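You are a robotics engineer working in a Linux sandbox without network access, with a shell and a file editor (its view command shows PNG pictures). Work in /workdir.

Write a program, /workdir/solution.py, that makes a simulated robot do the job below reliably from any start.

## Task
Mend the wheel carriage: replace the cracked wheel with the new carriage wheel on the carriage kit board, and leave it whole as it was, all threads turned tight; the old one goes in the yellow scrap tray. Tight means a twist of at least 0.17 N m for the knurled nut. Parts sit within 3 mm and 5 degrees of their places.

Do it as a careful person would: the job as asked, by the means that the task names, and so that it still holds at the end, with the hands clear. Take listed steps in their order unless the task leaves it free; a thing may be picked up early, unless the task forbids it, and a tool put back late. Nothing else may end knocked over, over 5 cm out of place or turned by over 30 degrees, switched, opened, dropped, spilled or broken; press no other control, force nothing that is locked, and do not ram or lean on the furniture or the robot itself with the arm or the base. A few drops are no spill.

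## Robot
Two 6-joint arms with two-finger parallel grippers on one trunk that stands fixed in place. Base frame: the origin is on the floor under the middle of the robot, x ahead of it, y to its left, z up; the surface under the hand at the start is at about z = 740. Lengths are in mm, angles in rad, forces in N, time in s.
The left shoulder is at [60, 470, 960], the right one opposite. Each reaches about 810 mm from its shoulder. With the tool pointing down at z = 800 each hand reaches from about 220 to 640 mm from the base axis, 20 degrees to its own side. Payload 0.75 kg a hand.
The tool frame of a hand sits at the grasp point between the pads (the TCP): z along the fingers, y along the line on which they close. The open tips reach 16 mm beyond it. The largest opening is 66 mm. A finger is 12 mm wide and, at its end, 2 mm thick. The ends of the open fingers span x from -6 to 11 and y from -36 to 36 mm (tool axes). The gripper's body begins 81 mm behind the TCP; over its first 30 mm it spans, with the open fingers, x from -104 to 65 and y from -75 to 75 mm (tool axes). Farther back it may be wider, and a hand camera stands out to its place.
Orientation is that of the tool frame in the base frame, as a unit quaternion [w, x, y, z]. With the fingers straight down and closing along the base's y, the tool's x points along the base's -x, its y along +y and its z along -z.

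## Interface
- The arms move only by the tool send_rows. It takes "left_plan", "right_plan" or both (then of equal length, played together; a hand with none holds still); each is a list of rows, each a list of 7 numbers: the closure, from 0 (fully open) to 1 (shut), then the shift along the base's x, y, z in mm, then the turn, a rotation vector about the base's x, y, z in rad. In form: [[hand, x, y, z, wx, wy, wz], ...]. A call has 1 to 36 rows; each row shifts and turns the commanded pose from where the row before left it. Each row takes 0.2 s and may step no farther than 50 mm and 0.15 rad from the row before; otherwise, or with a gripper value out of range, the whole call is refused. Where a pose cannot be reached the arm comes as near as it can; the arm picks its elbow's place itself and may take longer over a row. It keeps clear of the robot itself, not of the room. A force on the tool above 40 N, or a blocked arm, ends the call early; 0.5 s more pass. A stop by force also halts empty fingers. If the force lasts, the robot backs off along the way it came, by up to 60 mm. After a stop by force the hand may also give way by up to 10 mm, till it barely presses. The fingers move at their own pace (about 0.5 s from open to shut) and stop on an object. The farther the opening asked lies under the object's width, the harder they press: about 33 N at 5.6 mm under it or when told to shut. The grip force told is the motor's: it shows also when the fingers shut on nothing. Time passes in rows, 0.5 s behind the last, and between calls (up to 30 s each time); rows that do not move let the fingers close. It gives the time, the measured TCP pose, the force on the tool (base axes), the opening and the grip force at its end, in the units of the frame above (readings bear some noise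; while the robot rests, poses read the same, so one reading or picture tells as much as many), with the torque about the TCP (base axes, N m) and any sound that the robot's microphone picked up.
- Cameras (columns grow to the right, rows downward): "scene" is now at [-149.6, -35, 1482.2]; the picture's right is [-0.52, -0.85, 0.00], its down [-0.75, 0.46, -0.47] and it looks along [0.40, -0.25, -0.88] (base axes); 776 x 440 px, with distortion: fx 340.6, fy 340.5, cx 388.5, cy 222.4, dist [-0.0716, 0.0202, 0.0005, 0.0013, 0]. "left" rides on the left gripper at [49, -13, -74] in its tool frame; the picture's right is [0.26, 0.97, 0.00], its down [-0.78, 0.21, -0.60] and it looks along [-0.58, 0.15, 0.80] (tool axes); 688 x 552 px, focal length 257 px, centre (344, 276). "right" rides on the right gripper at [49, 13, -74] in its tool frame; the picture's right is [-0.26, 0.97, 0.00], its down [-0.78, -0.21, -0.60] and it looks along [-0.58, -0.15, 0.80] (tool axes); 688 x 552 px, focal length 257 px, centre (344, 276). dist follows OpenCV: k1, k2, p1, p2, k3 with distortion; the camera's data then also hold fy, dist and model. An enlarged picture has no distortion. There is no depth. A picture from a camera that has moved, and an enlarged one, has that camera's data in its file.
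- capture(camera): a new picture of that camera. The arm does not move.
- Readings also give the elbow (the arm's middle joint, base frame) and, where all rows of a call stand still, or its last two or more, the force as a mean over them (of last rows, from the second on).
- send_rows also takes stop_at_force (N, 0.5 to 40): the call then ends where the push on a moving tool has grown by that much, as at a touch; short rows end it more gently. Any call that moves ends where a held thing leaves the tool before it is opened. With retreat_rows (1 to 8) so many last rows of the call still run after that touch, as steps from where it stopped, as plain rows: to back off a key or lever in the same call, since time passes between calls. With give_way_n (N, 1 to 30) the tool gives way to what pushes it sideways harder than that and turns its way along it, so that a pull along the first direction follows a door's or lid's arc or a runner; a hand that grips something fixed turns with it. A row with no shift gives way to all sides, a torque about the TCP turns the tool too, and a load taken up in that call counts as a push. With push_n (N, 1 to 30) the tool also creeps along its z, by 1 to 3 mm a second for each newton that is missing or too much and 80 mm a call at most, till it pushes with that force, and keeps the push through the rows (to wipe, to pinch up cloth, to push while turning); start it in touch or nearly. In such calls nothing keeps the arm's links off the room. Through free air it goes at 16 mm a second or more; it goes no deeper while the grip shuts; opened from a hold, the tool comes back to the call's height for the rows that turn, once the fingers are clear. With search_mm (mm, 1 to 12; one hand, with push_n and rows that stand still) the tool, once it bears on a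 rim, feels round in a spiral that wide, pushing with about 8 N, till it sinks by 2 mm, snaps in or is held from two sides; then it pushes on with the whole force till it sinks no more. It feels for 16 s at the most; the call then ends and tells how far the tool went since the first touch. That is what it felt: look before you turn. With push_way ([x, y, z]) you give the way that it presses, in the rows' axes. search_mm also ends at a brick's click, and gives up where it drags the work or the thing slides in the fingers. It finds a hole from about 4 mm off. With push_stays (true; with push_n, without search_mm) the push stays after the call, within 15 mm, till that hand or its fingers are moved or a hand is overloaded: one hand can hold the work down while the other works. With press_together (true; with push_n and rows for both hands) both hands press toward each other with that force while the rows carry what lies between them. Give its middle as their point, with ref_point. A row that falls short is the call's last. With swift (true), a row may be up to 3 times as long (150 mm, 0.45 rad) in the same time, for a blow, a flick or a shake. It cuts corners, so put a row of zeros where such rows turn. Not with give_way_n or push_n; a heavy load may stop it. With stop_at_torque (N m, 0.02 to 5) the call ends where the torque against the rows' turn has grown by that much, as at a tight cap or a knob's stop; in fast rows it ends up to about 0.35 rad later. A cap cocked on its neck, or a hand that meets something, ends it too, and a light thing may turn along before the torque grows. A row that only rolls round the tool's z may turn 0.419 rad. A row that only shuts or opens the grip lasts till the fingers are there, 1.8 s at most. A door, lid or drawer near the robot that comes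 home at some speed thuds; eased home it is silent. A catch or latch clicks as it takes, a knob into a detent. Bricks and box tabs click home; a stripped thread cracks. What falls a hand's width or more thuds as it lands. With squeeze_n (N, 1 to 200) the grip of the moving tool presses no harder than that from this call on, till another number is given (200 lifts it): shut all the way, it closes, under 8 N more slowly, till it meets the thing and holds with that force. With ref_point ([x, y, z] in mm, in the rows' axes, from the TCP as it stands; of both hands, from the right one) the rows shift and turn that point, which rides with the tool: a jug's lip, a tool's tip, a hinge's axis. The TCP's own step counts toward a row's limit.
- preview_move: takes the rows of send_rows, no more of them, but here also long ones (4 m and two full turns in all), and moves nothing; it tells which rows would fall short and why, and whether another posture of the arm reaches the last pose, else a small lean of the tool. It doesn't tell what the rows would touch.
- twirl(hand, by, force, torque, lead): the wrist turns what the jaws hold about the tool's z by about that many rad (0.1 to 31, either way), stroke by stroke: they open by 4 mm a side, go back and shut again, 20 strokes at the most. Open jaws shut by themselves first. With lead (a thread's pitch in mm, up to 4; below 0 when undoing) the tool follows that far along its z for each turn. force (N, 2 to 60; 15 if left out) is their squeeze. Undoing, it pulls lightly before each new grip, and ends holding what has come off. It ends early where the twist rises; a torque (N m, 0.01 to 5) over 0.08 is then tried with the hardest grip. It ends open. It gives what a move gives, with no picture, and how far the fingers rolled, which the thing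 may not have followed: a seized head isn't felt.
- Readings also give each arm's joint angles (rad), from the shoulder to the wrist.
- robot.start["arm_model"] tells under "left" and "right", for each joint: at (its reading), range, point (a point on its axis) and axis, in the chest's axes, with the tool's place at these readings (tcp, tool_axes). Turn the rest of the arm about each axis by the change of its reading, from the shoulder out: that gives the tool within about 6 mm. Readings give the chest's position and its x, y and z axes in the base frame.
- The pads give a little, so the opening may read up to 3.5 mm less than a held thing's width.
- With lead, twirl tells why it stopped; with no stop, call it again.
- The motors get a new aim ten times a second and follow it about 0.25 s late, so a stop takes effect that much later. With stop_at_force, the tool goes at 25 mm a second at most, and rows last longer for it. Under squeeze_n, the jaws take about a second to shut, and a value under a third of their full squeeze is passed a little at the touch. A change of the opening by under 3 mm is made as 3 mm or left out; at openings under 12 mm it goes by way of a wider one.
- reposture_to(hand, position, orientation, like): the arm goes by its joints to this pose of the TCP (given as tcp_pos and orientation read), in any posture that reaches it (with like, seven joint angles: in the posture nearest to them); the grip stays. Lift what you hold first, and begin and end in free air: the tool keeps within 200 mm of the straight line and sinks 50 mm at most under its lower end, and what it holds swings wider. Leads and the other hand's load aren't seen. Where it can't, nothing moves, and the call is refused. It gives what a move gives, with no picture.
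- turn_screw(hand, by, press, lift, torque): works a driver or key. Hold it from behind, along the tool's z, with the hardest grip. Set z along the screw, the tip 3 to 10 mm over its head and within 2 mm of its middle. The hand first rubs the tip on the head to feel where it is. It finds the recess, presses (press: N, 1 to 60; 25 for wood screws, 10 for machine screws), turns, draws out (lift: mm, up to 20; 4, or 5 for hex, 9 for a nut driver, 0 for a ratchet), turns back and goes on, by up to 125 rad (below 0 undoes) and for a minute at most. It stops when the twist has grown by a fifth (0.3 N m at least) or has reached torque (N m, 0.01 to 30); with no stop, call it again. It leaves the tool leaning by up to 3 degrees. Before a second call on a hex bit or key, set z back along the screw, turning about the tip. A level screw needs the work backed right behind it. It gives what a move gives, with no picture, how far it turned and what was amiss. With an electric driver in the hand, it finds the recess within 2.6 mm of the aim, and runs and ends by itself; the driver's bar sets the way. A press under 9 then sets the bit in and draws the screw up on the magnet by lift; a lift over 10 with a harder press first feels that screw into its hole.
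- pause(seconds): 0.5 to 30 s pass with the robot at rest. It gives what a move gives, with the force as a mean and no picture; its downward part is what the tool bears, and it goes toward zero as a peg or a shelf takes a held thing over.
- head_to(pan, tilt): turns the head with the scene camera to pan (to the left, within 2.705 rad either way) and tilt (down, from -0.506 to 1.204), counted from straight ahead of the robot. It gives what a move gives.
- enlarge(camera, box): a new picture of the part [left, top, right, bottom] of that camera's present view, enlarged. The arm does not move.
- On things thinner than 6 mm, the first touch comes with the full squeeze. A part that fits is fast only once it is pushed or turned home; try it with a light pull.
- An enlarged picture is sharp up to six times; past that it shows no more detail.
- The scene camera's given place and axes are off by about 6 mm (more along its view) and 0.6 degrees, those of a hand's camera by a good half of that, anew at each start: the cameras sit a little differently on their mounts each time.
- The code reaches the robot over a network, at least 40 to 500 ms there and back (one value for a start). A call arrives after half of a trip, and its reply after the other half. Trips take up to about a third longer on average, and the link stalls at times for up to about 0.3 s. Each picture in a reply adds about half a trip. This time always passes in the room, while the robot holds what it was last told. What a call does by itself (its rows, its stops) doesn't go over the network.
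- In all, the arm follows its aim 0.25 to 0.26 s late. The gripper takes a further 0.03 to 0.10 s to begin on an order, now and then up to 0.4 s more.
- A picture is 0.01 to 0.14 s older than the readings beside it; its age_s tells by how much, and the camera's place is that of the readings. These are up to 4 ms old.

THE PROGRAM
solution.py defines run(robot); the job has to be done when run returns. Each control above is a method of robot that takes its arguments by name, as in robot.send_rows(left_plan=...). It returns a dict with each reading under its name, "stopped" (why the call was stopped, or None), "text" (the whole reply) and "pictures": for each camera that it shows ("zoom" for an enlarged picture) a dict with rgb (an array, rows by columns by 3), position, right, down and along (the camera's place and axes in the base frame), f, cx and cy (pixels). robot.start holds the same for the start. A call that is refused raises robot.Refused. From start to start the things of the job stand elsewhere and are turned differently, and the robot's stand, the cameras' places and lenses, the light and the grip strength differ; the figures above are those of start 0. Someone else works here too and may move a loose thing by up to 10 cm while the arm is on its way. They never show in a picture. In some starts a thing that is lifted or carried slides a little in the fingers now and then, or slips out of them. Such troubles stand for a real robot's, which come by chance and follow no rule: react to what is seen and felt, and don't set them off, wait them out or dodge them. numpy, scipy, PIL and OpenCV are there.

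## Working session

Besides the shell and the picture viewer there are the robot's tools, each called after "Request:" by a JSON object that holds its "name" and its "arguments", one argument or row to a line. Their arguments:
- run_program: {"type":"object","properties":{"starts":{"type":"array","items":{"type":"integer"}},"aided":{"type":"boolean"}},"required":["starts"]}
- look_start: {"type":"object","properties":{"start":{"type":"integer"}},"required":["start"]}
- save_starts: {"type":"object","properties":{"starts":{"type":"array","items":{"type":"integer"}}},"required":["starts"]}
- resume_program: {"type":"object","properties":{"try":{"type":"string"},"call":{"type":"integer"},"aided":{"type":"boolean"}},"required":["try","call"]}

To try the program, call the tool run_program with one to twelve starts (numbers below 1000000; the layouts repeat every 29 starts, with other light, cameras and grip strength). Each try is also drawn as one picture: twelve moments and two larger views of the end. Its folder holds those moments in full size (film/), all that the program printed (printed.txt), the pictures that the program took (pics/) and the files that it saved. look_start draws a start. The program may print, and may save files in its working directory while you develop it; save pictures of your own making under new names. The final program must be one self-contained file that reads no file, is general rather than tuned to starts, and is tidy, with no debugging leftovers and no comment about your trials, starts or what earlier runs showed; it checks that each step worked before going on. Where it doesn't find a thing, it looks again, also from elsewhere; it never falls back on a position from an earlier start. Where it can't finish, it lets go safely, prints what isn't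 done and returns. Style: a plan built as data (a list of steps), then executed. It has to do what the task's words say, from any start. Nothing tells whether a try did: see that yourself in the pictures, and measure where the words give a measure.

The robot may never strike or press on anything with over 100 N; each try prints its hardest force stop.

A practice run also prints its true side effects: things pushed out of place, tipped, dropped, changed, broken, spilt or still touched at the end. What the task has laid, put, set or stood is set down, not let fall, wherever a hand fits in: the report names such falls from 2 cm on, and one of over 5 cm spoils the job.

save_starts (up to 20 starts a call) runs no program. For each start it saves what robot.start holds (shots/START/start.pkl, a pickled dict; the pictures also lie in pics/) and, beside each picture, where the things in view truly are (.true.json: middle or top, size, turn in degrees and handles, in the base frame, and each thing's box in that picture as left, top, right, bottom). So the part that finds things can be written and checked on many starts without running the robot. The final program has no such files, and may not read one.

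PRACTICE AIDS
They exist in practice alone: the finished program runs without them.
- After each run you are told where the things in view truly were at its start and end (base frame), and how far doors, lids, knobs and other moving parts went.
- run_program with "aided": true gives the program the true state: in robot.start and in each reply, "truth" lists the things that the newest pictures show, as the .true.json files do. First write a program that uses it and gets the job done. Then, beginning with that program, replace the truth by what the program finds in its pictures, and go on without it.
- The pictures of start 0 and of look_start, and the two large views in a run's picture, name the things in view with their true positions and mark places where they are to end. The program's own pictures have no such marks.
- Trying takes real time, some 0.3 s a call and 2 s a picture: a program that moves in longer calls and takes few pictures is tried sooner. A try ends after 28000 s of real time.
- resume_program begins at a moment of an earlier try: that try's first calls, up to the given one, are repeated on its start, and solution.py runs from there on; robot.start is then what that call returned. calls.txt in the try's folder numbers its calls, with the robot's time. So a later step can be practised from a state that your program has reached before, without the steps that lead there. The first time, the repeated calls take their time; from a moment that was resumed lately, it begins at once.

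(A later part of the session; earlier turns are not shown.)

```bash
cd /workdir && ls && wc -l src/*.py solution.py && cat e51.py && cat mk.py && cat fin.py
```

```text
an1.py
an2.py
an3.py
an4.py
an5.py
an6.py
an7.py
an8.py
bundle.py
cal1.py
cal2.pkl
cal2.py
cal3.pkl
cal3.py
cal4.py
cases.pkl
closed.pkl
crack.pkl
dev.py
dev2.py
devlib.py
e1.py
e10.py
e2.py
e3.py
e30.py
e31.py
e4.py
e40.py
e5.py
e50.py
e51.py
e6.py
e7.py
e8.py
e9.py
ed.py
fin.py
hs.py
jl.py
kin.py
lg.py
lib.py
mk.py
mont.py
mv.py
open.pkl
ov.py
ov2.py
pics
runs
sh.sh
shots
sl.py
sm.sh
sol_027.py
solution.py
src
src_021
src_027
src_028
src_029
src_038
start0
t1.py
t10.py
t11.py
t12.py
t13.py
t14.py
t15.py
t16.py
t17.py
t18.py
t19.py
t2.py
t20.py
t21.py
t22.py
t23.py
t24.py
t25.py
t26.py
t27.py
t28.py
t29.py
t3.py
t30.py
t31.py
t32.py
t4.py
t5.py
t6.py
t7.py
t8.py
t9.py
tab.py
tt.py
v
vis.py
    74 src/a_head.py
   184 src/b_arm.py
   210 src/c_vision.py
    91 src/d_parts.py
   119 src/e_bench.py
   383 src/f_hands.py
   371 src/g_job.py
  1514 solution.py
  2946 total

DROPS={}
def dropper(job,name,where,nth=1):
    """open the fingers unknown to the program while it carries name; where: 'mid' of the nth high travel, or 'over' its end"""
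    robot=job.robot; real=robot._r; st={'k':0}
    class Wrap:
        def __getattr__(s,a): return getattr(real,a)
        def send_rows(s,**k):
            key=[a for a in k if a.endswith('_plan')][0]; rows=k[key]
            if job.held==name and st['k']<nth and norm(np.sum(rows,0)[1:3])>(40 if where=='mid' else 30) and job.place(name)[2,3]>BOARD+35:
                st['k']+=1
                if st['k']==nth:
                    cut=len(rows)//2-1 if where=='mid' else len(rows)
                    real.send_rows(**{key:rows[:cut]}); robot.n+=1
                    real.send_rows(**{key:[[0.5,0,0,0,0,0,0]]*2+[[1,0,0,0,0,0,0]]}); robot.n+=1; robot.say('DROPPED',name)
                    return real.send_rows(**{key:rows[cut:]+[[1,0,0,0,0,0,0]]})
            return real.send_rows(**k)
    robot._r=Wrap()
PLANS=[{2:('first nut','mid'),7:('new wheel','over'),9:('first nut','over')},
       {3:('second nut','over'),6:('cracked wheel','mid'),8:('cover','mid'),11:('second nut','mid')},
       {4:('cover','over'),7:('new wheel','mid'),9:('first nut','mid')}]
def before(job,i):
    if not hasattr(job.robot,'real0') or callable(job.robot.real0): job.robot.real0=[job.robot._r]
    job.robot._r=job.robot.real0[0]
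    plan=PLANS[int(abs(job.robot.start['left_tcp_pos'][0])*10)%3]
    if i in plan: dropper(job,*plan[i])
# python3 mk.py [extra.py] [run tag [first [last]]]
import sys,glob,pickle,base64
a=sys.argv[1:]; s=''.join(open(f).read() for f in sorted(glob.glob('src/*.py')))+open('dev.py').read()
while a and a[0].endswith('.py'): s+=open(a.pop(0)).read()
if a:
    d=sorted(glob.glob('runs/'+a[0]+'*'),key=len)[0]; b=pickle.load(open(d+'/states.pkl','rb'))[a[1]]
    first=int(a[2]) if len(a)>2 else int(a[1][4:]); s+='\nSTATE=%r; FIRST=%d; LAST=%d\n'%(base64.b64encode(b),first,int(a[3]) if len(a)>3 else 99); print(d,'resume at call',pickle.loads(b)['n'])
    import re; s0=re.search(r'start\d+',d).group(0); src=[f for x in sorted(glob.glob('runs/*_'+s0)) if x<=d and open(x+'/dev.txt').readline().startswith('0 ') for f in sorted(glob.glob(x+'/pics/*_zoom.png'),key=lambda f:int(f.split('/')[-1].split('_')[0]))[:1]][-1]
    s+='IMAGE=%r\n'%base64.b64encode(open(src,'rb').read()); print(src)
open('solution.py','w').write(s); compile(s,'s','exec')
# python3 fin.py : the final, stripped solution.py
import glob,ast,re
s=''.join(open(f).read() for f in sorted(glob.glob('src/*.py')))
s=''.join(l for l in s.splitlines(True) if not re.search(r'robot\.say\(|self\.notes',l))
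open('solution.py','w').write(s); t=ast.parse(s)
names=[n.id for n in ast.walk(t) if isinstance(n,ast.Name) and isinstance(n.ctx,ast.Load)]+[n.attr for n in ast.walk(t) if isinstance(n,ast.Attribute) and isinstance(n.ctx,ast.Load)]
for n in ast.walk(t):
    if isinstance(n,(ast.FunctionDef,ast.ClassDef)) and n.name not in names+['run','__init__']: print('unused',n.name)
    if isinstance(n,ast.FunctionDef):
        ld={m.id for m in ast.walk(n) if isinstance(m,ast.Name) and isinstance(m.ctx,ast.Load)}
        for x in {m.id for m in ast.walk(n) if isinstance(m,ast.Name) and isinstance(m.ctx,ast.Store)}|{a.arg for a in n.args.args}:
            if x not in ld and x not in('_','self'): print('unused local',n.name,x)
for n in t.body:
    if isinstance(n,ast.Assign):
        for m in ast.walk(n):
            if isinstance(m,ast.Name) and isinstance(m.ctx,ast.Store) and m.id not in names: print('unused',m.id)
print(len(s.splitlines()),'lines; too long:',[i+1 for i,l in enumerate(s.splitlines()) if len(l)>120])
```

```bash
cd /workdir && cat src/a_head.py src/b_arm.py src/c_vision.py
```

```text
"""Mend the wheel carriage: undo its nuts, lift the cover, swap the cracked wheel, close it again.

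Lengths are in mm, angles in rad, poses are 4 x 4 matrices in the base frame.
"""
from collections import namedtuple
from contextlib import suppress
from copy import copy
from itertools import product

import cv2
import numpy as np
from scipy.spatial.transform import Rotation


class Trouble(Exception):
    """A step did not work out."""


# ---------------------------------------------------------------- poses

def turn(vector):
    return Rotation.from_rotvec(vector).as_matrix()


def turn_of(matrix):
    return Rotation.from_matrix(matrix).as_rotvec()


def pose(place=(0, 0, 0), axes=np.eye(3)):
    matrix = np.eye(4)
    matrix[:3, :3], matrix[:3, 3] = axes, place
    return matrix


def level(place, yaw=0.0):
    return pose(place, turn([0, 0, yaw]))


def inverse(frame):
    return pose(-frame[:3, :3].T @ frame[:3, 3], frame[:3, :3].T)


def at(frame, points):
    return np.asarray(points, float) @ frame[:3, :3].T + frame[:3, 3]


def raised(frame, height):
    return pose((0, 0, height)) @ frame


def yaw_of(frame):
    return np.arctan2(frame[1, 0], frame[0, 0])


def flat(frame):
    return level(frame[:3, 3], yaw_of(frame))


def tilt_of(frame):
    return np.arccos(min(1.0, abs(frame[2, 2])))


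def wrap(angle):
    return (angle + np.pi) % (2 * np.pi) - np.pi


def norm(vector):
    return np.linalg.norm(vector, axis=-1)


def pointing_down(place, yaw):
    """Tool pose with the fingers straight down and the camera's side toward yaw."""
    return pose(place, turn([0, 0, yaw]) @ np.diag([1.0, -1.0, -1.0]))


# ---------------------------------------------------------------- arms

JOINTS = [0, 1, 3, 4, 5, 6]
FRICTION = np.array([5.5, 13.5, 8.0, 2.0, 2.0, 4.0]) * 1e-3
STIFFNESS = np.array([200.0, 220.0, 220.0, 80.0, 80.0, 16.0])
AIM_NOISE = np.array([1.2, 2.5, 4.5, 1.5, 2.5, 2.5]) * 1e-3
FULL_GAP, TIP, WRIST = 66.0, 15.4, 200.0
EASY_REACH, FULL_REACH, STROKE = 555.0, 590.0, 2.85


class Arm:
    """One arm, steered by its joints so that their sag and friction can be allowed for."""

    def __init__(self, robot, side):
        self.robot, self.side = robot, side
        start = robot.start
        model = start["arm_model"][side]
        chest = pose(start["chest position"], np.array(start["chest axes"]).T)
        self.home = chest @ pose(model["tcp"], turn(turn_of(np.array(model["tool_axes"]).T)))
        axes = (np.array(model["axis"]) @ chest[:3, :3].T)[JOINTS]
        self.senses = np.r_[np.ones(5), np.sign(axes[5] @ self.home[:3, 2])]
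        self.axes = axes * (self.senses / norm(axes))[:, None]
        self.zero = np.array(model["at"])[JOINTS] * self.senses
        self.pivots = at(chest, model["point"])[JOINTS]
        self.shoulder = self.pivots[1]
        self.skew, self.shift = np.eye(3), np.zeros(3)
        self.opening, self.held_gap, self.mount, self.calibrated = FULL_GAP, None, None, False
        self.read(start)
        self.aim, self.adrift = self.joints.copy(), True
        self.drag = np.c_[np.zeros(6), FRICTION]
        self.doubt = np.array([np.diag([4 * f * f, 0.03 * f * f]) for f in FRICTION])

    def forward(self, joints):
        frame, axes, pivots = np.eye(4), [], []
        for axis, pivot, angle in zip(self.axes, self.pivots, joints - self.zero):
            axes.append(frame[:3, :3] @ axis)
            pivots.append(at(frame, pivot))
            spin = turn(axis * angle)
            frame = frame @ pose(pivot - spin @ pivot, spin)
        tool = frame @ self.home
        return tool, np.vstack([np.cross(axes, tool[:3, 3] - pivots).T, np.transpose(axes)])

    def solve(self, goal, seed):
        joints = seed.copy()
        for _ in range(60):
            tool, jacobian = self.forward(joints)
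            miss = np.r_[goal[:3, 3] - tool[:3, 3], turn_of(goal[:3, :3] @ tool[:3, :3].T)]
            if norm(miss[:3]) < 1e-3 and norm(miss[3:]) < 1e-5:
                return joints
            step = np.linalg.solve(jacobian, miss)
            joints += step * min(1.0, 0.3 / np.abs(step).max())
        raise Trouble(f"the {self.side} arm does not reach {goal[:3, 3].round()}")

    def read(self, reply):
        value = lambda name: np.array(reply[f"{self.side}_{name}"], float)
        axes = Rotation.from_quat(np.roll(value("orientation"), -1)).as_matrix()
        self.told = pose(value("tcp_pos"), axes)
        self.joints = self.solve(self.told, value("joint angles")[JOINTS] * self.senses)
        self.gap = float(value("finger_gap"))
        self.force, self.torque = value("wrist_force"), value("torque")

    @property
    def tool(self):
        """The true pose of the tool, as far as the hand's camera has shown it."""
        return pose(self.told[:3, 3] + self.shift, self.skew @ self.told[:3, :3])

    def span(self, place):
        """How far out from the shoulder a place lies."""
        return norm((place - self.shoulder)[..., :2])

    def yaw_for(self, place, roll=0.0):
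        """The tool's yaw over a place with the last joint at this angle."""
        return np.arctan2(*(self.shoulder - place)[1::-1]) - roll

    def stance(self, place, yaw):
        """Tool pose with the finger tips at place: upright, or leaning where the arm is too short for that."""
        lean = np.arcsin(np.clip((self.span(place) - FULL_REACH) / (WRIST + TIP), 0, 0.65))
        axes = turn(np.cross(place - self.shoulder, [0, 0, lean / self.span(place)])) @ pointing_down(place, yaw)[:3, :3]
        return pose(place - TIP * axes[:, 2], axes)

    def joints_for(self, goal):
        told = pose(goal[:3, 3] - self.shift, self.skew.T @ goal[:3, :3])
        joints = self.solve(told, self.joints)
        joints[5] = wrap(joints[5])
        if joints[4] < 0.25:
            raise Trouble(f"the {self.side} wrist would flip over at {goal[:3, 3].round()}")
        return joints

    def send(self, aims, **options):
        """Play joint aims, one a row."""
        for first in range(0, len(aims), 36):
            batch = [self.aim, *aims[first:first + 36]]
            frames = [self.forward(aim)[0] for aim in batch]
            rows = [np.r_[1 - self.opening / FULL_GAP, (frame - last)[:3, 3], turn_of(frame[:3, :3] @ last[:3, :3].T)]
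                    for last, frame in zip(frames, frames[1:])]
            reply = self.robot.send_rows(**{self.side + "_plan": np.array(rows).tolist()}, **options)
            self.aim = batch[-1]
            self.read(reply)
            if reply["stopped"]:
                self.aim, self.adrift = self.joints + self.drag[:, 0], True
            if self.held_gap and abs(self.gap - self.held_gap) > 3:
                self.held_gap = None
                raise Trouble("what the fingers held has slipped")
            if reply["stopped"] and "stop_at_torque" not in options:
                raise Trouble(f"the {self.side} arm was stopped: {reply['stopped']}")
        return reply

    def reposture(self, goal):
        """Go to goal by the robot's own means, which also makes the commanded pose known exactly."""
        joints = self.joints_for(goal)
        told = self.forward(joints)[0]
        orientation = np.roll(Rotation.from_matrix(told[:3, :3]).as_quat(), 1)
        like = np.insert(joints * self.senses, 2, 0)
        self.read(self.robot.reposture_to(hand=self.side, position=told[:3, 3].tolist(),
                                          orientation=orientation.tolist(), like=like.tolist()))
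        self.aim, self.adrift = self.solve(told, self.joints), False

    def follow(self, path, free=True):
        """Follow joint values, each aim led by its joint's friction, and come to rest unstrained."""
        sag, friction = self.drag.T
        ways = np.sign(np.diff(path, axis=0)) * (np.ptp(path, axis=0) > 0.5 * AIM_NOISE)
        aims = path[1:] + sag + ways * friction
        self.send([path[0] + sag + 0.7 * ways[0] * friction, *aims, aims[-1], aims[-1], path[-1] + sag])
        if free and not self.adrift and np.abs(path[-1] - self.joints).max() < 0.1:
            self.learn(path, ways[-1], aims[-1])

    def learn(self, path, ways, edge):
        """Update each joint's sag and friction from where it stopped."""
        travel = np.abs(path[-1] - path[0])
        for j, way in enumerate(ways):
            self.doubt[j] += np.diag([1.0, 0.02]) * FRICTION[j] ** 2 * (0.002 + (2 * travel[1:3].max()) ** 2)
            if way:
                seen = np.array([1.0, way])
                gain = self.doubt[j] @ seen / (seen @ self.doubt[j] @ seen + AIM_NOISE[j] ** 2)
                self.drag[j] += gain * (edge[j] - self.joints[j] - seen @ self.drag[j])
                self.doubt[j] -= np.outer(gain, seen @ self.doubt[j])
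        self.drag[:, 1] = np.clip(self.drag[:, 1], 0.5 * FRICTION, 1.6 * FRICTION)

    def glide(self, goal, pace=25.0, free=True):
        """Go straight to goal, at most pace mm a row."""
        end = self.joints_for(goal)
        here, there = self.told[:3, 3], self.forward(end)[0][:3, 3]
        count = int(max(norm(there - here) / pace, np.abs(end - self.joints).max() / 0.09)) + 1
        path = []
        for part in np.linspace(0, 1, count + 1):
            joints = self.joints + part * (end - self.joints)
            path.append(self.solve(pose(here + part * (there - here), self.forward(joints)[0][:3, :3]), joints))
        self.follow(np.array(path), free)

    def nudge(self, shift, spin=0.0, free=True):
        """Make a small move with the shoulder and the wrist alone; they stop most exactly."""
        jacobian = self.forward(self.joints)[1]
        step, used = np.zeros(6), [1, 3, 4, 5]
        step[used] = np.linalg.solve(jacobian[[0, 1, 2, 5]][:, used], [*shift, spin])
        self.follow(self.joints + np.linspace(0, 1, int(norm(shift) / 3) + 2)[:, None] * step, free)

    def reach(self, goal, within=1.0, pace=25.0):
        """Go to goal and correct till the tool is within so many mm of it sideways."""
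        self.glide(goal, pace)
        for _ in range(5):
            miss = goal[:3, 3] - self.tool[:3, 3]
            if norm(miss * [1, 1, 0.7]) < within:
                break
            if norm(miss[:2]) > 2.5:
                self.glide(goal, pace)
            else:
                self.nudge(miss, wrap(yaw_of(goal) - yaw_of(self.tool)))

    def press(self, newtons):
        """Bear down with this force on what the tool touches."""
        sag, friction = self.drag.T
        strain = self.forward(self.joints)[1][2] * -newtons / 1000 / STIFFNESS
        strain[1] += np.sign(strain[1]) * friction[1]
        self.send([self.joints + sag + 0.5 * strain, self.joints + sag + strain])

    def grip(self, opening):
        self.opening, self.held_gap = opening, None
        self.send([self.aim])

    def roll(self, angle, pace=0.41, **options):
        """Turn the last joint alone to this angle."""
        angles = np.linspace(self.aim[5], angle, int(abs(angle - self.aim[5]) / pace) + 2)[1:]
        return self.send([np.r_[self.aim[:5], part] for part in angles], **options)

# ---------------------------------------------------------------- seeing

WOOD = np.array([200.0, 170.0, 120.0], np.float32)
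RED, GREY, YELLOW, LIGHT = np.array([[1, -1, 0], [-1, 0, 1], [0.5, 0.5, -1], [0.33, 0.33, 0.33]], np.float32)
EITHER = [LIGHT, -LIGHT]

Shape = namedtuple("Shape", "points contrast solid")
Shape.__doc__ = """The corners of a convex outline, the colour that it has more of than its ground, and whether it is
a body, which hides others, or else a face, with its corners running anticlockwise."""
Kind = namedtuple("Kind", "shapes colours ground yaws least", defaults=[0.3])
Kind.__doc__ = """How a thing looks: its shapes, the colours at points on it, the colour round it, the turns to try,
and the least score with which its colours show."""
Sighting = namedtuple("Sighting", "frame score edges")


def ramp(value, zero, one):
    return np.clip((value - zero) / (one - zero), 0, 1)


def square(middle, cells, cell):
    steps = np.arange(-cells, cells + 1) * cell
    return np.stack(np.meshgrid(steps, steps, [0], indexing="ij"), -1)[:, :, 0] + middle


def colour_classes(image):
    """How well each pixel of a picture balanced on the board's wood fits each colour, from 0 to 1."""
    r, g, b = np.moveaxis(image / WOOD + 0.02, -1, 0)
    red = ramp((r - g) / (r + g), 0.07, 0.17)
    yellow = ramp((g - b) / (g + b), 0.14, 0.3) * (1 - red)
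    dark = ramp(r + g, 0.85, 0.6) * (1 - red) * (1 - yellow)
    cool = ramp((r - b) / (r + b), -0.04, -0.11)
    table = cool * (1 - dark) * ramp((0.59 * r + 0.35 * b) / g, 0.94, 0.91)
    wood = 1 - np.max([red, yellow, dark, cool], axis=0)
    classes = {"red": red, "yellow": yellow, "dark": dark, "grey": cool - table, "wood": wood, "bare": wood + table}
    return {**classes, **{"not " + name: 1 - value for name, value in classes.items()}}


class View:
    """A picture and the pose of its camera."""

    def __init__(self, picture, frame):
        rgb = cv2.GaussianBlur(np.asarray(picture["rgb"], np.float32)[..., :3], (0, 0), 0.8)
        r, g, b = np.moveaxis(rgb[::4, ::4], -1, 0)
        woody = (r > 90) & (g < 1.02 * r) & (g > 0.7 * r) & (b < 0.9 * g) & (b > 0.5 * g)
        self.image = rgb * WOOD / (np.median(rgb[::4, ::4][woody], axis=0) if woody.mean() > 0.02 else WOOD)
        self.focal, self.centre = picture["f"], np.array([picture["cx"], picture["cy"]]) - 0.5
        self.frame = frame
        self.hidden = np.zeros(rgb.shape[:2], np.uint8)

    def local(self, points):
        return at(inverse(self.frame), points)

    def pixels(self, points):
        local = self.local(points)
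        return self.centre + self.focal * local[..., :2] / np.maximum(local[..., 2:], 1)

    def scale(self, point):
        """Pixels per mm at a point."""
        return self.focal / max(self.local(point)[2], 20)

    def faces(self, corners):
        """Whether a face is turned well toward the camera."""
        normal, sight = np.cross(*(corners[1:3] - corners[0])), self.frame[:3, 3] - corners.mean(axis=0)
        return normal @ sight > 0.2 * norm(normal) * norm(sight)

    def hull(self, points):
        pixels = self.pixels(points)
        order = cv2.convexHull(pixels.astype(np.float32), returnPoints=False)[:, 0]
        return order, pixels[order]

    def paint(self, mask, points, margin):
        outline = [np.clip(self.hull(points)[1], -2e4, 2e4).round().astype(np.int32)]
        cv2.fillPoly(mask, outline, 1)
        cv2.polylines(mask, outline, True, 1, max(1, int(2 * margin)))

    def hide(self, frame, shapes):
        for shape in shapes:
            if shape.solid:
                self.paint(self.hidden, at(frame, shape.points), 5)

    def sample(self, pixels):
        pixels = pixels.astype(np.float32)
        return cv2.remap(self.image, pixels[..., 0], pixels[..., 1], cv2.INTER_LINEAR, borderMode=cv2.BORDER_REPLICATE)

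    def shows(self, pixels, mask):
        pixels = pixels.astype(np.float32)
        return cv2.remap(mask, pixels[..., 0], pixels[..., 1], cv2.INTER_NEAREST, borderValue=1) == 0

    def plan(self, middle, cells, cell):
        """Colour classes on a level square round middle, indexed [x, y], and where they are in sight."""
        pixels = self.pixels(square(middle, cells, cell))
        return colour_classes(self.sample(pixels)), self.shows(pixels, self.hidden)

    def wooden_rectangle(self, middle):
        """The pose and half sizes of the largest stretch of wood at the level of middle."""
        classes, shown = self.plan(middle, 150, 3.0)
        wood = cv2.morphologyEx(((classes["wood"] > 0.5) & shown).astype(np.uint8), cv2.MORPH_OPEN, np.ones((5, 5)))
        count, labels, sizes, _ = cv2.connectedComponentsWithStats(wood, connectivity=4)
        if count < 2:
            raise Trouble("the board is not in sight")
        points = square(middle, 150, 3.0)[labels == 1 + np.argmax(sizes[1:, cv2.CC_STAT_AREA])]
        centre, size, angle = cv2.minAreaRect(points[:, :2].astype(np.float32))
        return level([*centre, middle[2]], np.radians(angle)), np.array(size) / 2

    def halo(self, frame, points, margin):
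        """Points in the plane of a convex body's foot that are seen just outside it, in its own frame."""
        local, eye = np.array(points), at(inverse(frame), self.frame[:3, 3])
        shadow = eye[:2] + (local[:, :2] - eye[:2]) * eye[2] / (eye[2] - local[:, 2:])
        corners = cv2.convexHull((shadow[:, None] + ring(margin, 0, count=8)[:, :2]).reshape(-1, 2).astype(np.float32))
        corners = np.vstack([corners[:, 0], corners[0]])
        run = np.r_[0, np.cumsum(norm(np.diff(corners, axis=0)))]
        marks = np.linspace(0, run[-1], 24, endpoint=False)
        return np.c_[np.interp(marks, run, corners[:, 0]), np.interp(marks, run, corners[:, 1]), 0 * marks]

    def search(self, kind, middle, radius, allowed=None):
        """The three level poses near middle at which the picture best has the kind's colours, with their scores."""
        body = np.vstack([shape.points for shape in kind.shapes])
        cell = 1.5 if len(kind.yaws) == 1 else 3.0
        stencils = [[*kind.colours, (kind.ground, self.halo(level(middle, yaw), body, 2.5 * cell))]
                    for yaw in kind.yaws]
        cells = int(radius / cell)
        border = int(max(norm(stencil[-1][1]).max() for stencil in stencils) / cell) + 2
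        layers, size = {}, 2 * cells + 1
        for colour, points in stencils[0]:
            for z in set(points[:, 2]):
                classes, shown = self.plan(middle + np.array([0, 0, z]), cells + border, cell)
                layers[colour, z] = cv2.blur(np.where(shown, classes[colour], np.float32(0.4)), (2, 2))

        def share(colour, points, yaw):
            offsets = (at(level((0, 0, 0), yaw), points)[:, :2] / cell + 0.5).round().astype(int) + border
            return sum(layers[colour, z][i:i + size, j:j + size] for (i, j), z in zip(offsets, points[:, 2])) / len(points)

        shares = [[share(*marks, yaw) for marks in stencil] for stencil, yaw in zip(stencils, kind.yaws)]
        scores = np.array([np.prod(body, axis=0) * ramp(ground, 0.35, 0.9) for *body, ground in shares])
        places = square(middle, cells, cell)
        best = scores.max(axis=0) * (allowed(places) if allowed else 1)
        found = []
        for _ in range(3):
            i, j = np.unravel_index(np.argmax(cv2.blur(best, (3, 3)) + best), best.shape)
            found.append((float(best[i, j]), level(places[i, j], kind.yaws[np.argmax(scores[:, i, j])])))
            best[norm(places - places[i, j]) < 0.5 * border * cell] = 0
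        return found

    def outline(self, frame, points):
        """Evenly spaced points of a convex body's outline, and their outward normals in the picture."""
        order, corners = self.hull(at(frame, points))
        sides = np.roll(corners, -1, axis=0) - corners
        lengths = norm(sides) + 1e-9
        ends = np.cumsum(lengths)
        marks = np.arange(2, ends[-1], max(4, ends[-1] / 400))
        side = np.searchsorted(ends, marks)
        part = 1 - (ends[side] - marks) / lengths[side]
        spots = points[order][side] + part[:, None] * (points[np.roll(order, -1)] - points[order])[side]
        normals = (sides[:, ::-1] * [1, -1] / lengths[:, None])[side]
        return spots, normals * np.sign(((corners[side] - corners.mean(axis=0)) * normals).sum(axis=1))[:, None]

    def edges(self, pixels, normals, contrast, reach):
        """Offsets along the normals to the nearest clear edge, and its strength."""
        steps = np.arange(-reach - 2, reach + 2.01, 0.5)
        lines = pixels[:, None] + steps[:, None] * normals[:, None]
        across = (normals[:, ::-1] * [-1, 1])[:, None]
        profile = sum(self.sample(lines + k * across) for k in (-1.5, 0, 1.5)) / 3
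        slope = (profile[:, :-6] - profile[:, 6:]) @ np.atleast_2d(contrast).T
        slope, steps = slope.max(axis=-1), steps[3:-3]
        peak = np.argmax((slope * np.exp(-0.5 * (steps / reach) ** 2))[:, 1:-1], axis=1) + 1
        before, top, after = (slope[np.arange(len(peak)), peak + k] for k in (-1, 0, 1))
        between = np.clip(0.5 * (before - after) / np.minimum(before - 2 * top + after, -1e-6), -1, 1)
        return steps[peak] + 0.5 * between, top

    def match(self, frame, shapes, reach):
        """Rows of: outline point, normal, pixel of the edge found there, weight."""
        mask, rows = self.hidden.copy(), [np.zeros((0, 8))]
        for shape in shapes:
            if shape.contrast is not None and (shape.solid or self.faces(at(frame, shape.points))):
                spots, normals = self.outline(frame, shape.points)
                pixels = self.pixels(at(frame, spots))
                shown = self.shows(pixels[None], mask)[0] if len(pixels) else []
                if np.any(shown):
                    offsets, strength = self.edges(pixels[shown], normals[shown], shape.contrast, reach)
                    weight = ramp(strength, 0, max(0.6 * np.percentile(strength, 70), 14)) ** 2 * (strength > 6)
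                    rows.append(np.c_[spots[shown], normals[shown],
                                      pixels[shown] + offsets[:, None] * normals[shown], weight])
            if shape.solid:
                self.paint(mask, at(frame, shape.points), 3 + reach / 3)
        return np.vstack(rows)

    def fit(self, guess, shapes, spread, reach, aside=(0, 0, 0)):
        """Move the shapes from guess till their outlines lie on the picture's edges, sought reach mm far."""
        frame, prior, scale = guess @ pose(aside), np.diag(1 / np.square(spread)), self.scale(guess[:3, 3])
        for span in np.geomspace(max(reach * scale, 3.5), 3, 5):
            rows = self.match(frame, shapes, span)
            if len(rows) < 12:
                return Sighting(guess, 0.0, 0)
            spots, normals, targets, weight = rows[:, :3], rows[:, 3:5], rows[:, 5:7], rows[:, 7]
            for narrowing in np.linspace(1.2, 0.5, 5):
                local = self.local(at(frame, spots))
                miss = ((self.pixels(at(frame, spots)) - targets) * normals).sum(axis=1)
                trust = weight * ramp((miss / max(1.8, span * narrowing)) ** 2, 1, 0) ** 2 / (4 + span ** 2 / 2)
                pull = np.c_[normals, -(normals * local[:, :2]).sum(axis=1) / local[:, 2]] * self.focal / local[:, 2:]
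                pull = pull @ self.frame[:3, :3].T @ frame[:3, :3]
                jacobian, moved = np.c_[pull, np.cross(spots, pull)], inverse(guess) @ frame
                information = jacobian.T * trust @ jacobian + prior
                step = np.linalg.solve(information, -jacobian.T * trust @ miss
                                       - prior @ np.r_[moved[:3, 3], turn_of(moved[:3, :3])])
                frame = frame @ pose(step[:3], turn(step[3:]))
        miss = ((self.pixels(at(frame, spots)) - targets) * normals).sum(axis=1)
        good = (np.abs(miss) < max(1.5, 0.35 * scale)) & (weight > 0.2)
        return Sighting(frame, good.mean(), good.sum())
```

```bash
cd /workdir && cat src/d_parts.py src/e_bench.py
```

```text
# ---------------------------------------------------------------- the parts, each measured from its foot

BOARD, TABLE = 752.0, 740.0
STUDS = [(-48.0, 0.0), (48.0, 0.0)]
PINS = [(0.0, -19.0), (-20.0, 18.0), (20.0, 18.0)]
WHEEL_SEAT, COVER_SEAT, NUT_SEAT, PIN_TOP, STUD_TOP, PEG_SEAT = 15.0, 27.0, 33.0, 33.5, 48.0, 8.0
TRAY_FLOOR = 4.0
MOUNTS = {"left": pose([48.6, -12.9, -74.3], turn([-0.5438, -0.4185, 1.2639])),
          "right": pose([48.6, 12.9, -74.3], turn([-0.4487, -0.5821, 1.7596]))}


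def slab(x, y, *heights):
    return np.array([(i * x, j * y, z) for z in heights for i in (-1, 1) for j in (-1, 1)], float)


def ring(radius, z, middle=(0, 0), count=48):
    angles = np.arange(count) * 2 * np.pi / count
    return np.c_[middle[0] + radius * np.cos(angles), middle[1] + radius * np.sin(angles), np.full(count, z)]


def fence(x, y, z):
    """Points along the sides of a rectangle."""
    return np.array([(i * x, j * y, z) for i in np.linspace(-1, 1, 7) for j in np.linspace(-1, 1, 5)
                     if max(abs(i), abs(j)) == 1], float)


def placed(shapes, x, y, z):
    return [shape._replace(points=shape.points + [x, y, z]) for shape in shapes]


def finger_shapes(gap, length=1.8):
    tip = np.array([(8.64, 0, TIP), (-1.18, 0, TIP), (8.64, 1.83, TIP), (-1.18, 1.83, TIP)])
    root = np.array([(15.77, 3.34, -20), (-13.56, 3.34, -20), (15.77, 17.15, -20), (-13.56, 17.15, -20)])
    finger = np.vstack([tip, tip + (root - tip) * length]) + [0, gap / 2 - 0.08, 0]
    return [Shape(finger * [1, side, 1], -LIGHT, True) for side in (-1, 1)]


def on_rim(kind, thickness, underside=None, body=None):
    """How a round part looks when it stands on its rim with its underside toward x."""
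    ends = [pose((way * thickness / 2, 0, 12), turn([0, -way * np.pi / 2, 0])) for way in (1, -1)]
    *top, whole = kind.shapes
    shapes = [Shape(at(end, face.points), EITHER if np.ptp(face.points[:, 0]) > 8 else face.contrast, False)
              for end, faces in zip(ends, (top, underside or top)) for face in faces]
    shapes.append(Shape(at(ends[0], whole.points if body is None else body), EITHER, True))
    colours = [(colour, at(ends[0], points).round()) for colour, points in kind.colours]
    return Kind(shapes, colours, "not grey", np.arange(0, 2 * np.pi, 0.3))


HALF_TURN = np.arange(0, np.pi, 0.1)
NUT = Kind([Shape(ring(3.3, 14, count=24), -LIGHT, False), Shape(ring(12.2, 14), GREY, False),
            Shape(np.vstack([ring(12.5, 0), ring(12.5, 14)]), None, True)],
           [("grey", np.vstack([ring(7, 14, count=6), ring(10, 14, count=12)])), ("not dark", ring(9.5, 14, count=12))],
           "bare", [0], 0.65)
COVER = Kind([Shape(slab(14, 7, 6, 20.5), None, True), *(Shape(ring(2.96, 6, pin, 24), -RED, False) for pin in PINS),
              Shape(slab(60, 26, 0, 6), RED, True)],
             [("red", np.vstack([slab(28, 20, 6), slab(8, 22, 6), slab(38, 21, 6), slab(56, 22, 6), slab(27, 5, 6)]))],
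             "bare", HALF_TURN)
PLATE = Kind([Shape(slab(61.65, 33.6, 7), GREY, True)], [("not bare", fence(58, 30, 7))], "bare", HALF_TURN)
TYRE = np.vstack([ring(10.7, 0), ring(11.9, 5.5), ring(10.7, 11)])
WHEEL = Kind([Shape(ring(8.07, 10.7), LIGHT, False), Shape(TYRE, -LIGHT, True)],
             [("grey", ring(5.7, 11, count=10)), ("dark", ring(10.3, 9.5, count=12))], "bare", [0])
CRACKED = Kind([Shape(ring(3.4, 11, count=24), [-LIGHT, -GREY], False), Shape(ring(7.6, 11), [GREY, LIGHT], False),
                Shape(np.vstack([ring(9.4, 0), ring(11.8, 3.3), ring(11.8, 7.7), ring(9.4, 11)]), EITHER, True)],
               [("grey", ring(5.8, 11, count=10)), ("dark", ring(1.2, 11, count=4))], "not grey", [0])
IN_TRAY = CRACKED._replace(colours=CRACKED.colours[:1])
POSTS = [Shape(np.vstack([ring(3, z, middle, 12) for z in (COVER_SEAT, top)]), None, True)
         for middles, top in ((STUDS, STUD_TOP), (PINS, PIN_TOP)) for middle in middles]
SPACERS = [shape for stud in STUDS for shape in (
    Shape(ring(7.1, COVER_SEAT, stud, 6), LIGHT, False),
    Shape(np.vstack([ring(7.5, z, stud, 12) for z in (7, COVER_SEAT)]), None, True))]
TRAY = Kind([Shape(slab(45, 40, 0, 26), YELLOW, True)],
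            [("yellow", np.vstack([fence(41, 36, 26), fence(25, 20, 26)]))], "not yellow", HALF_TURN)

Part = namedtuple("Part", "kind half height width tips post")
Part.__doc__ = """Half its length and breadth, its height, the width that the fingers close on, how high over
its foot their tips grip it, and how high the post that it goes on stands over the board."""
PARTS = {"first nut": Part(NUT, (12, 12), 14, 24, 3.5, STUD_TOP),
         "second nut": Part(NUT, (12, 12), 14, 24, 3.5, STUD_TOP),
         "cover": Part(COVER, (60, 26), 21, 14, 9, STUD_TOP),
         "cracked wheel": Part(CRACKED, (12, 12), 11, 24, 2, PIN_TOP),
         "new wheel": Part(WHEEL, (12, 12), 22, 24, 2, PIN_TOP),
         "carriage": Part(PLATE, (62, 34), 48, 14, 36, 0),
         "tray": Part(TRAY, (45, 40), 26, 0, 0, 0),
         "peg": Part(None, (6, 6), 22, 0, 0, 0)}
NUTS = ("first nut", "second nut")
UPENDED = {name: "upended " + name for name in (*NUTS, "cracked wheel", "new wheel")}
COLLAR = [Shape(ring(radius, z), EITHER, False) for radius, z in ((6.5, 14), (6.5, 10), (12.2, 10))]
UPENDED_NUT = on_rim(NUT, 14, COLLAR, np.vstack([ring(12.2, 4), ring(12.2, 14)]))
PARTS.update({alias: Part(UPENDED_NUT if name in NUTS else on_rim(PARTS[name].kind, 11), (13, 12), 24, 24, 8, 0)
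              for name, alias in UPENDED.items()})


# ---------------------------------------------------------------- where things are

def footprint(name):
    length, breadth = PARTS[name].half
    return np.array([(i * length, j * breadth, 0) for i in np.linspace(-1, 1, 7) for j in np.linspace(-1, 1, 5)])


def oblong(name):
    return PARTS[name].half[0] > PARTS[name].half[1]


class Bench:
    """The board, the poses of the things lying on it, and those of the parts on the carriage in its frame."""

    def __init__(self):
        self.board, self.board_half, self.places = None, None, {}
        self.seats = {"first nut": (*STUDS[0], NUT_SEAT), "second nut": (*STUDS[1], NUT_SEAT),
                      "cover": (0, 0, COVER_SEAT),
                      "cracked wheel": (*PINS[0], WHEEL_SEAT), "new wheel": (*PINS[0], WHEEL_SEAT)}
        self.fitted = {name: pose(seat) for name, seat in self.seats.items() if name != "new wheel"}

    def place(self, name):
        return self.places["carriage"] @ self.fitted[name] if name in self.fitted else self.places[name]

    def on_carriage(self, frame):
        return at(inverse(self.places["carriage"]), frame[:3, 3])

    def on_post(self, name, frame):
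        """Whether a thing at this pose is a part with its post through it."""
        return (name in self.seats and norm((self.on_carriage(frame) - self.seats[name])[:2]) < 12
                and self.on_carriage(frame)[2] < PARTS[name].post - 2)

    def forget(self, name):
        self.fitted.pop(name, None)
        self.places.pop(name, None)

    def note(self, name, frame):
        """Note that a thing stays at this pose, on its post or loose."""
        self.forget(name)
        if self.on_post(name, frame):
            x, y, z = self.seats[name]
            self.fitted[name] = pose((x, y, z if name == "cover" else self.on_carriage(frame)[2]))
        else:
            self.places[name] = flat(frame)

    def kind(self, name, blank=None):
        """How a thing looks at present; the blank part of the carriage only hides what is behind it."""
        if name != "carriage":
            return PARTS[name].kind

        def shapes_of(*parts):
            return [shape._replace(contrast=None) if part == blank else shape for part in parts if part in self.fitted
                    for shape in placed(PARTS[part].kind.shapes, *self.fitted[part][:3, 3])]

        if "cover" in self.fitted:
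            return Kind(shapes_of(*NUTS, "cover") + PLATE.shapes,
                        [("red", COVER.colours[0][1] + [0, 0, COVER_SEAT]), *PLATE.colours], "bare", HALF_TURN)
        sound = [WHEEL.shapes[0], Shape(TYRE, None, True)]
        wheels = [shape for pin in PINS if pin != self.seats["new wheel"][:2]
                  for shape in placed(sound, *pin, WHEEL_SEAT)]
        return Kind(POSTS + SPACERS + wheels + shapes_of("cracked wheel", "new wheel") + PLATE.shapes,
                    PLATE.colours, "bare", HALF_TURN)

    def lookalikes(self, name):
        """The poses and shapes of whatever could be taken for this part."""
        skipped = {name, "peg", "carriage", "tray" if name == "cracked wheel" else name}
        rest = copy(self)
        rest.fitted = {part: frame for part, frame in self.fitted.items() if part != name}
        small = [shape for shape in rest.kind("carriage").shapes if np.ptp(shape.points[:, 0]) < 26]
        return [(self.places["carriage"], small),
                *((frame, PARTS[other].kind.shapes) for other, frame in self.places.items() if other not in skipped)]

    def gap(self, name, points):
        """How far points lie from a thing, seen from above; below zero within it."""
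        beyond = np.abs(at(inverse(self.places[name]), points)[..., :2]) - PARTS[name].half
        return norm(np.maximum(beyond, 0)) + np.minimum(beyond.max(axis=-1), 0)

    def inset(self, points):
        """How far inside the board's rim points lie."""
        return (self.board_half - np.abs(at(inverse(self.board), points)[..., :2])).min(axis=-1)

    def apart(self, name, points):
        """Whether points are clear of the other things, so that this one could lie there."""
        others = set(self.places) - {name, "peg", "tray" if name == "cracked wheel" else name}
        return np.all([self.inset(points) > -70] + [self.gap(other, points) > 6 for other in others], axis=0)

    def ground(self, name, point):
        """The height at which a thing would lie at a point."""
        if name == "cracked wheel" and self.gap("tray", point) < 0:
            return BOARD + TRAY_FLOOR
        return BOARD if self.inset(point) > -5 else TABLE

    def bears(self, name, point):
        """Whether there is something for a thing to lie on at a point."""
        return abs(point[2] - self.ground(name, point)) < 7 or self.gap("carriage", point) < 5

    def tallest(self, points, without):
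        return max([PARTS[name].height for name in self.places
                    if name != without and self.gap(name, points).min() < 18], default=0)

    def room(self, points, without):
        """How far the nearest of some points is from anything that stands as high."""
        return min(np.where(points[:, 2] < BOARD + PARTS[name].height + 3, self.gap(name, points), 99).min()
                   for name in self.places if name != without)

    def free_spot(self, name, near, arms, reach, handles=((0, 0, 0),), turns=(0,)):
        """The cost and pose of the best spot on the board near a pose, where these arms reach the thing's handles."""
        spots, choices = square([*near[:2, 3], BOARD], 45, 6.0).reshape(-1, 1, 3), []
        for angle in turns:
            turned = level((0, 0, 0), yaw_of(near) + angle)
            outline, room = spots + at(turned, footprint(name)), 22 if oblong(name) else 32
            lacks = [room - self.gap(other, outline) for other in self.places if other != name]
            lacks += [22 - self.inset(outline)] + [arm.span(spots + at(turned, handles)) - reach for arm in arms]
            cost = sum(np.maximum(lack.max(axis=1) + 3, 3) ** 2 - 9 for lack in lacks)
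            cost += norm(spots[:, 0, :2] - near[:2, 3]) + 30 * abs(angle)
            choices.append((cost.min(), pose(spots[np.argmin(cost), 0]) @ turned))
        return min(choices, key=lambda choice: choice[0])
```

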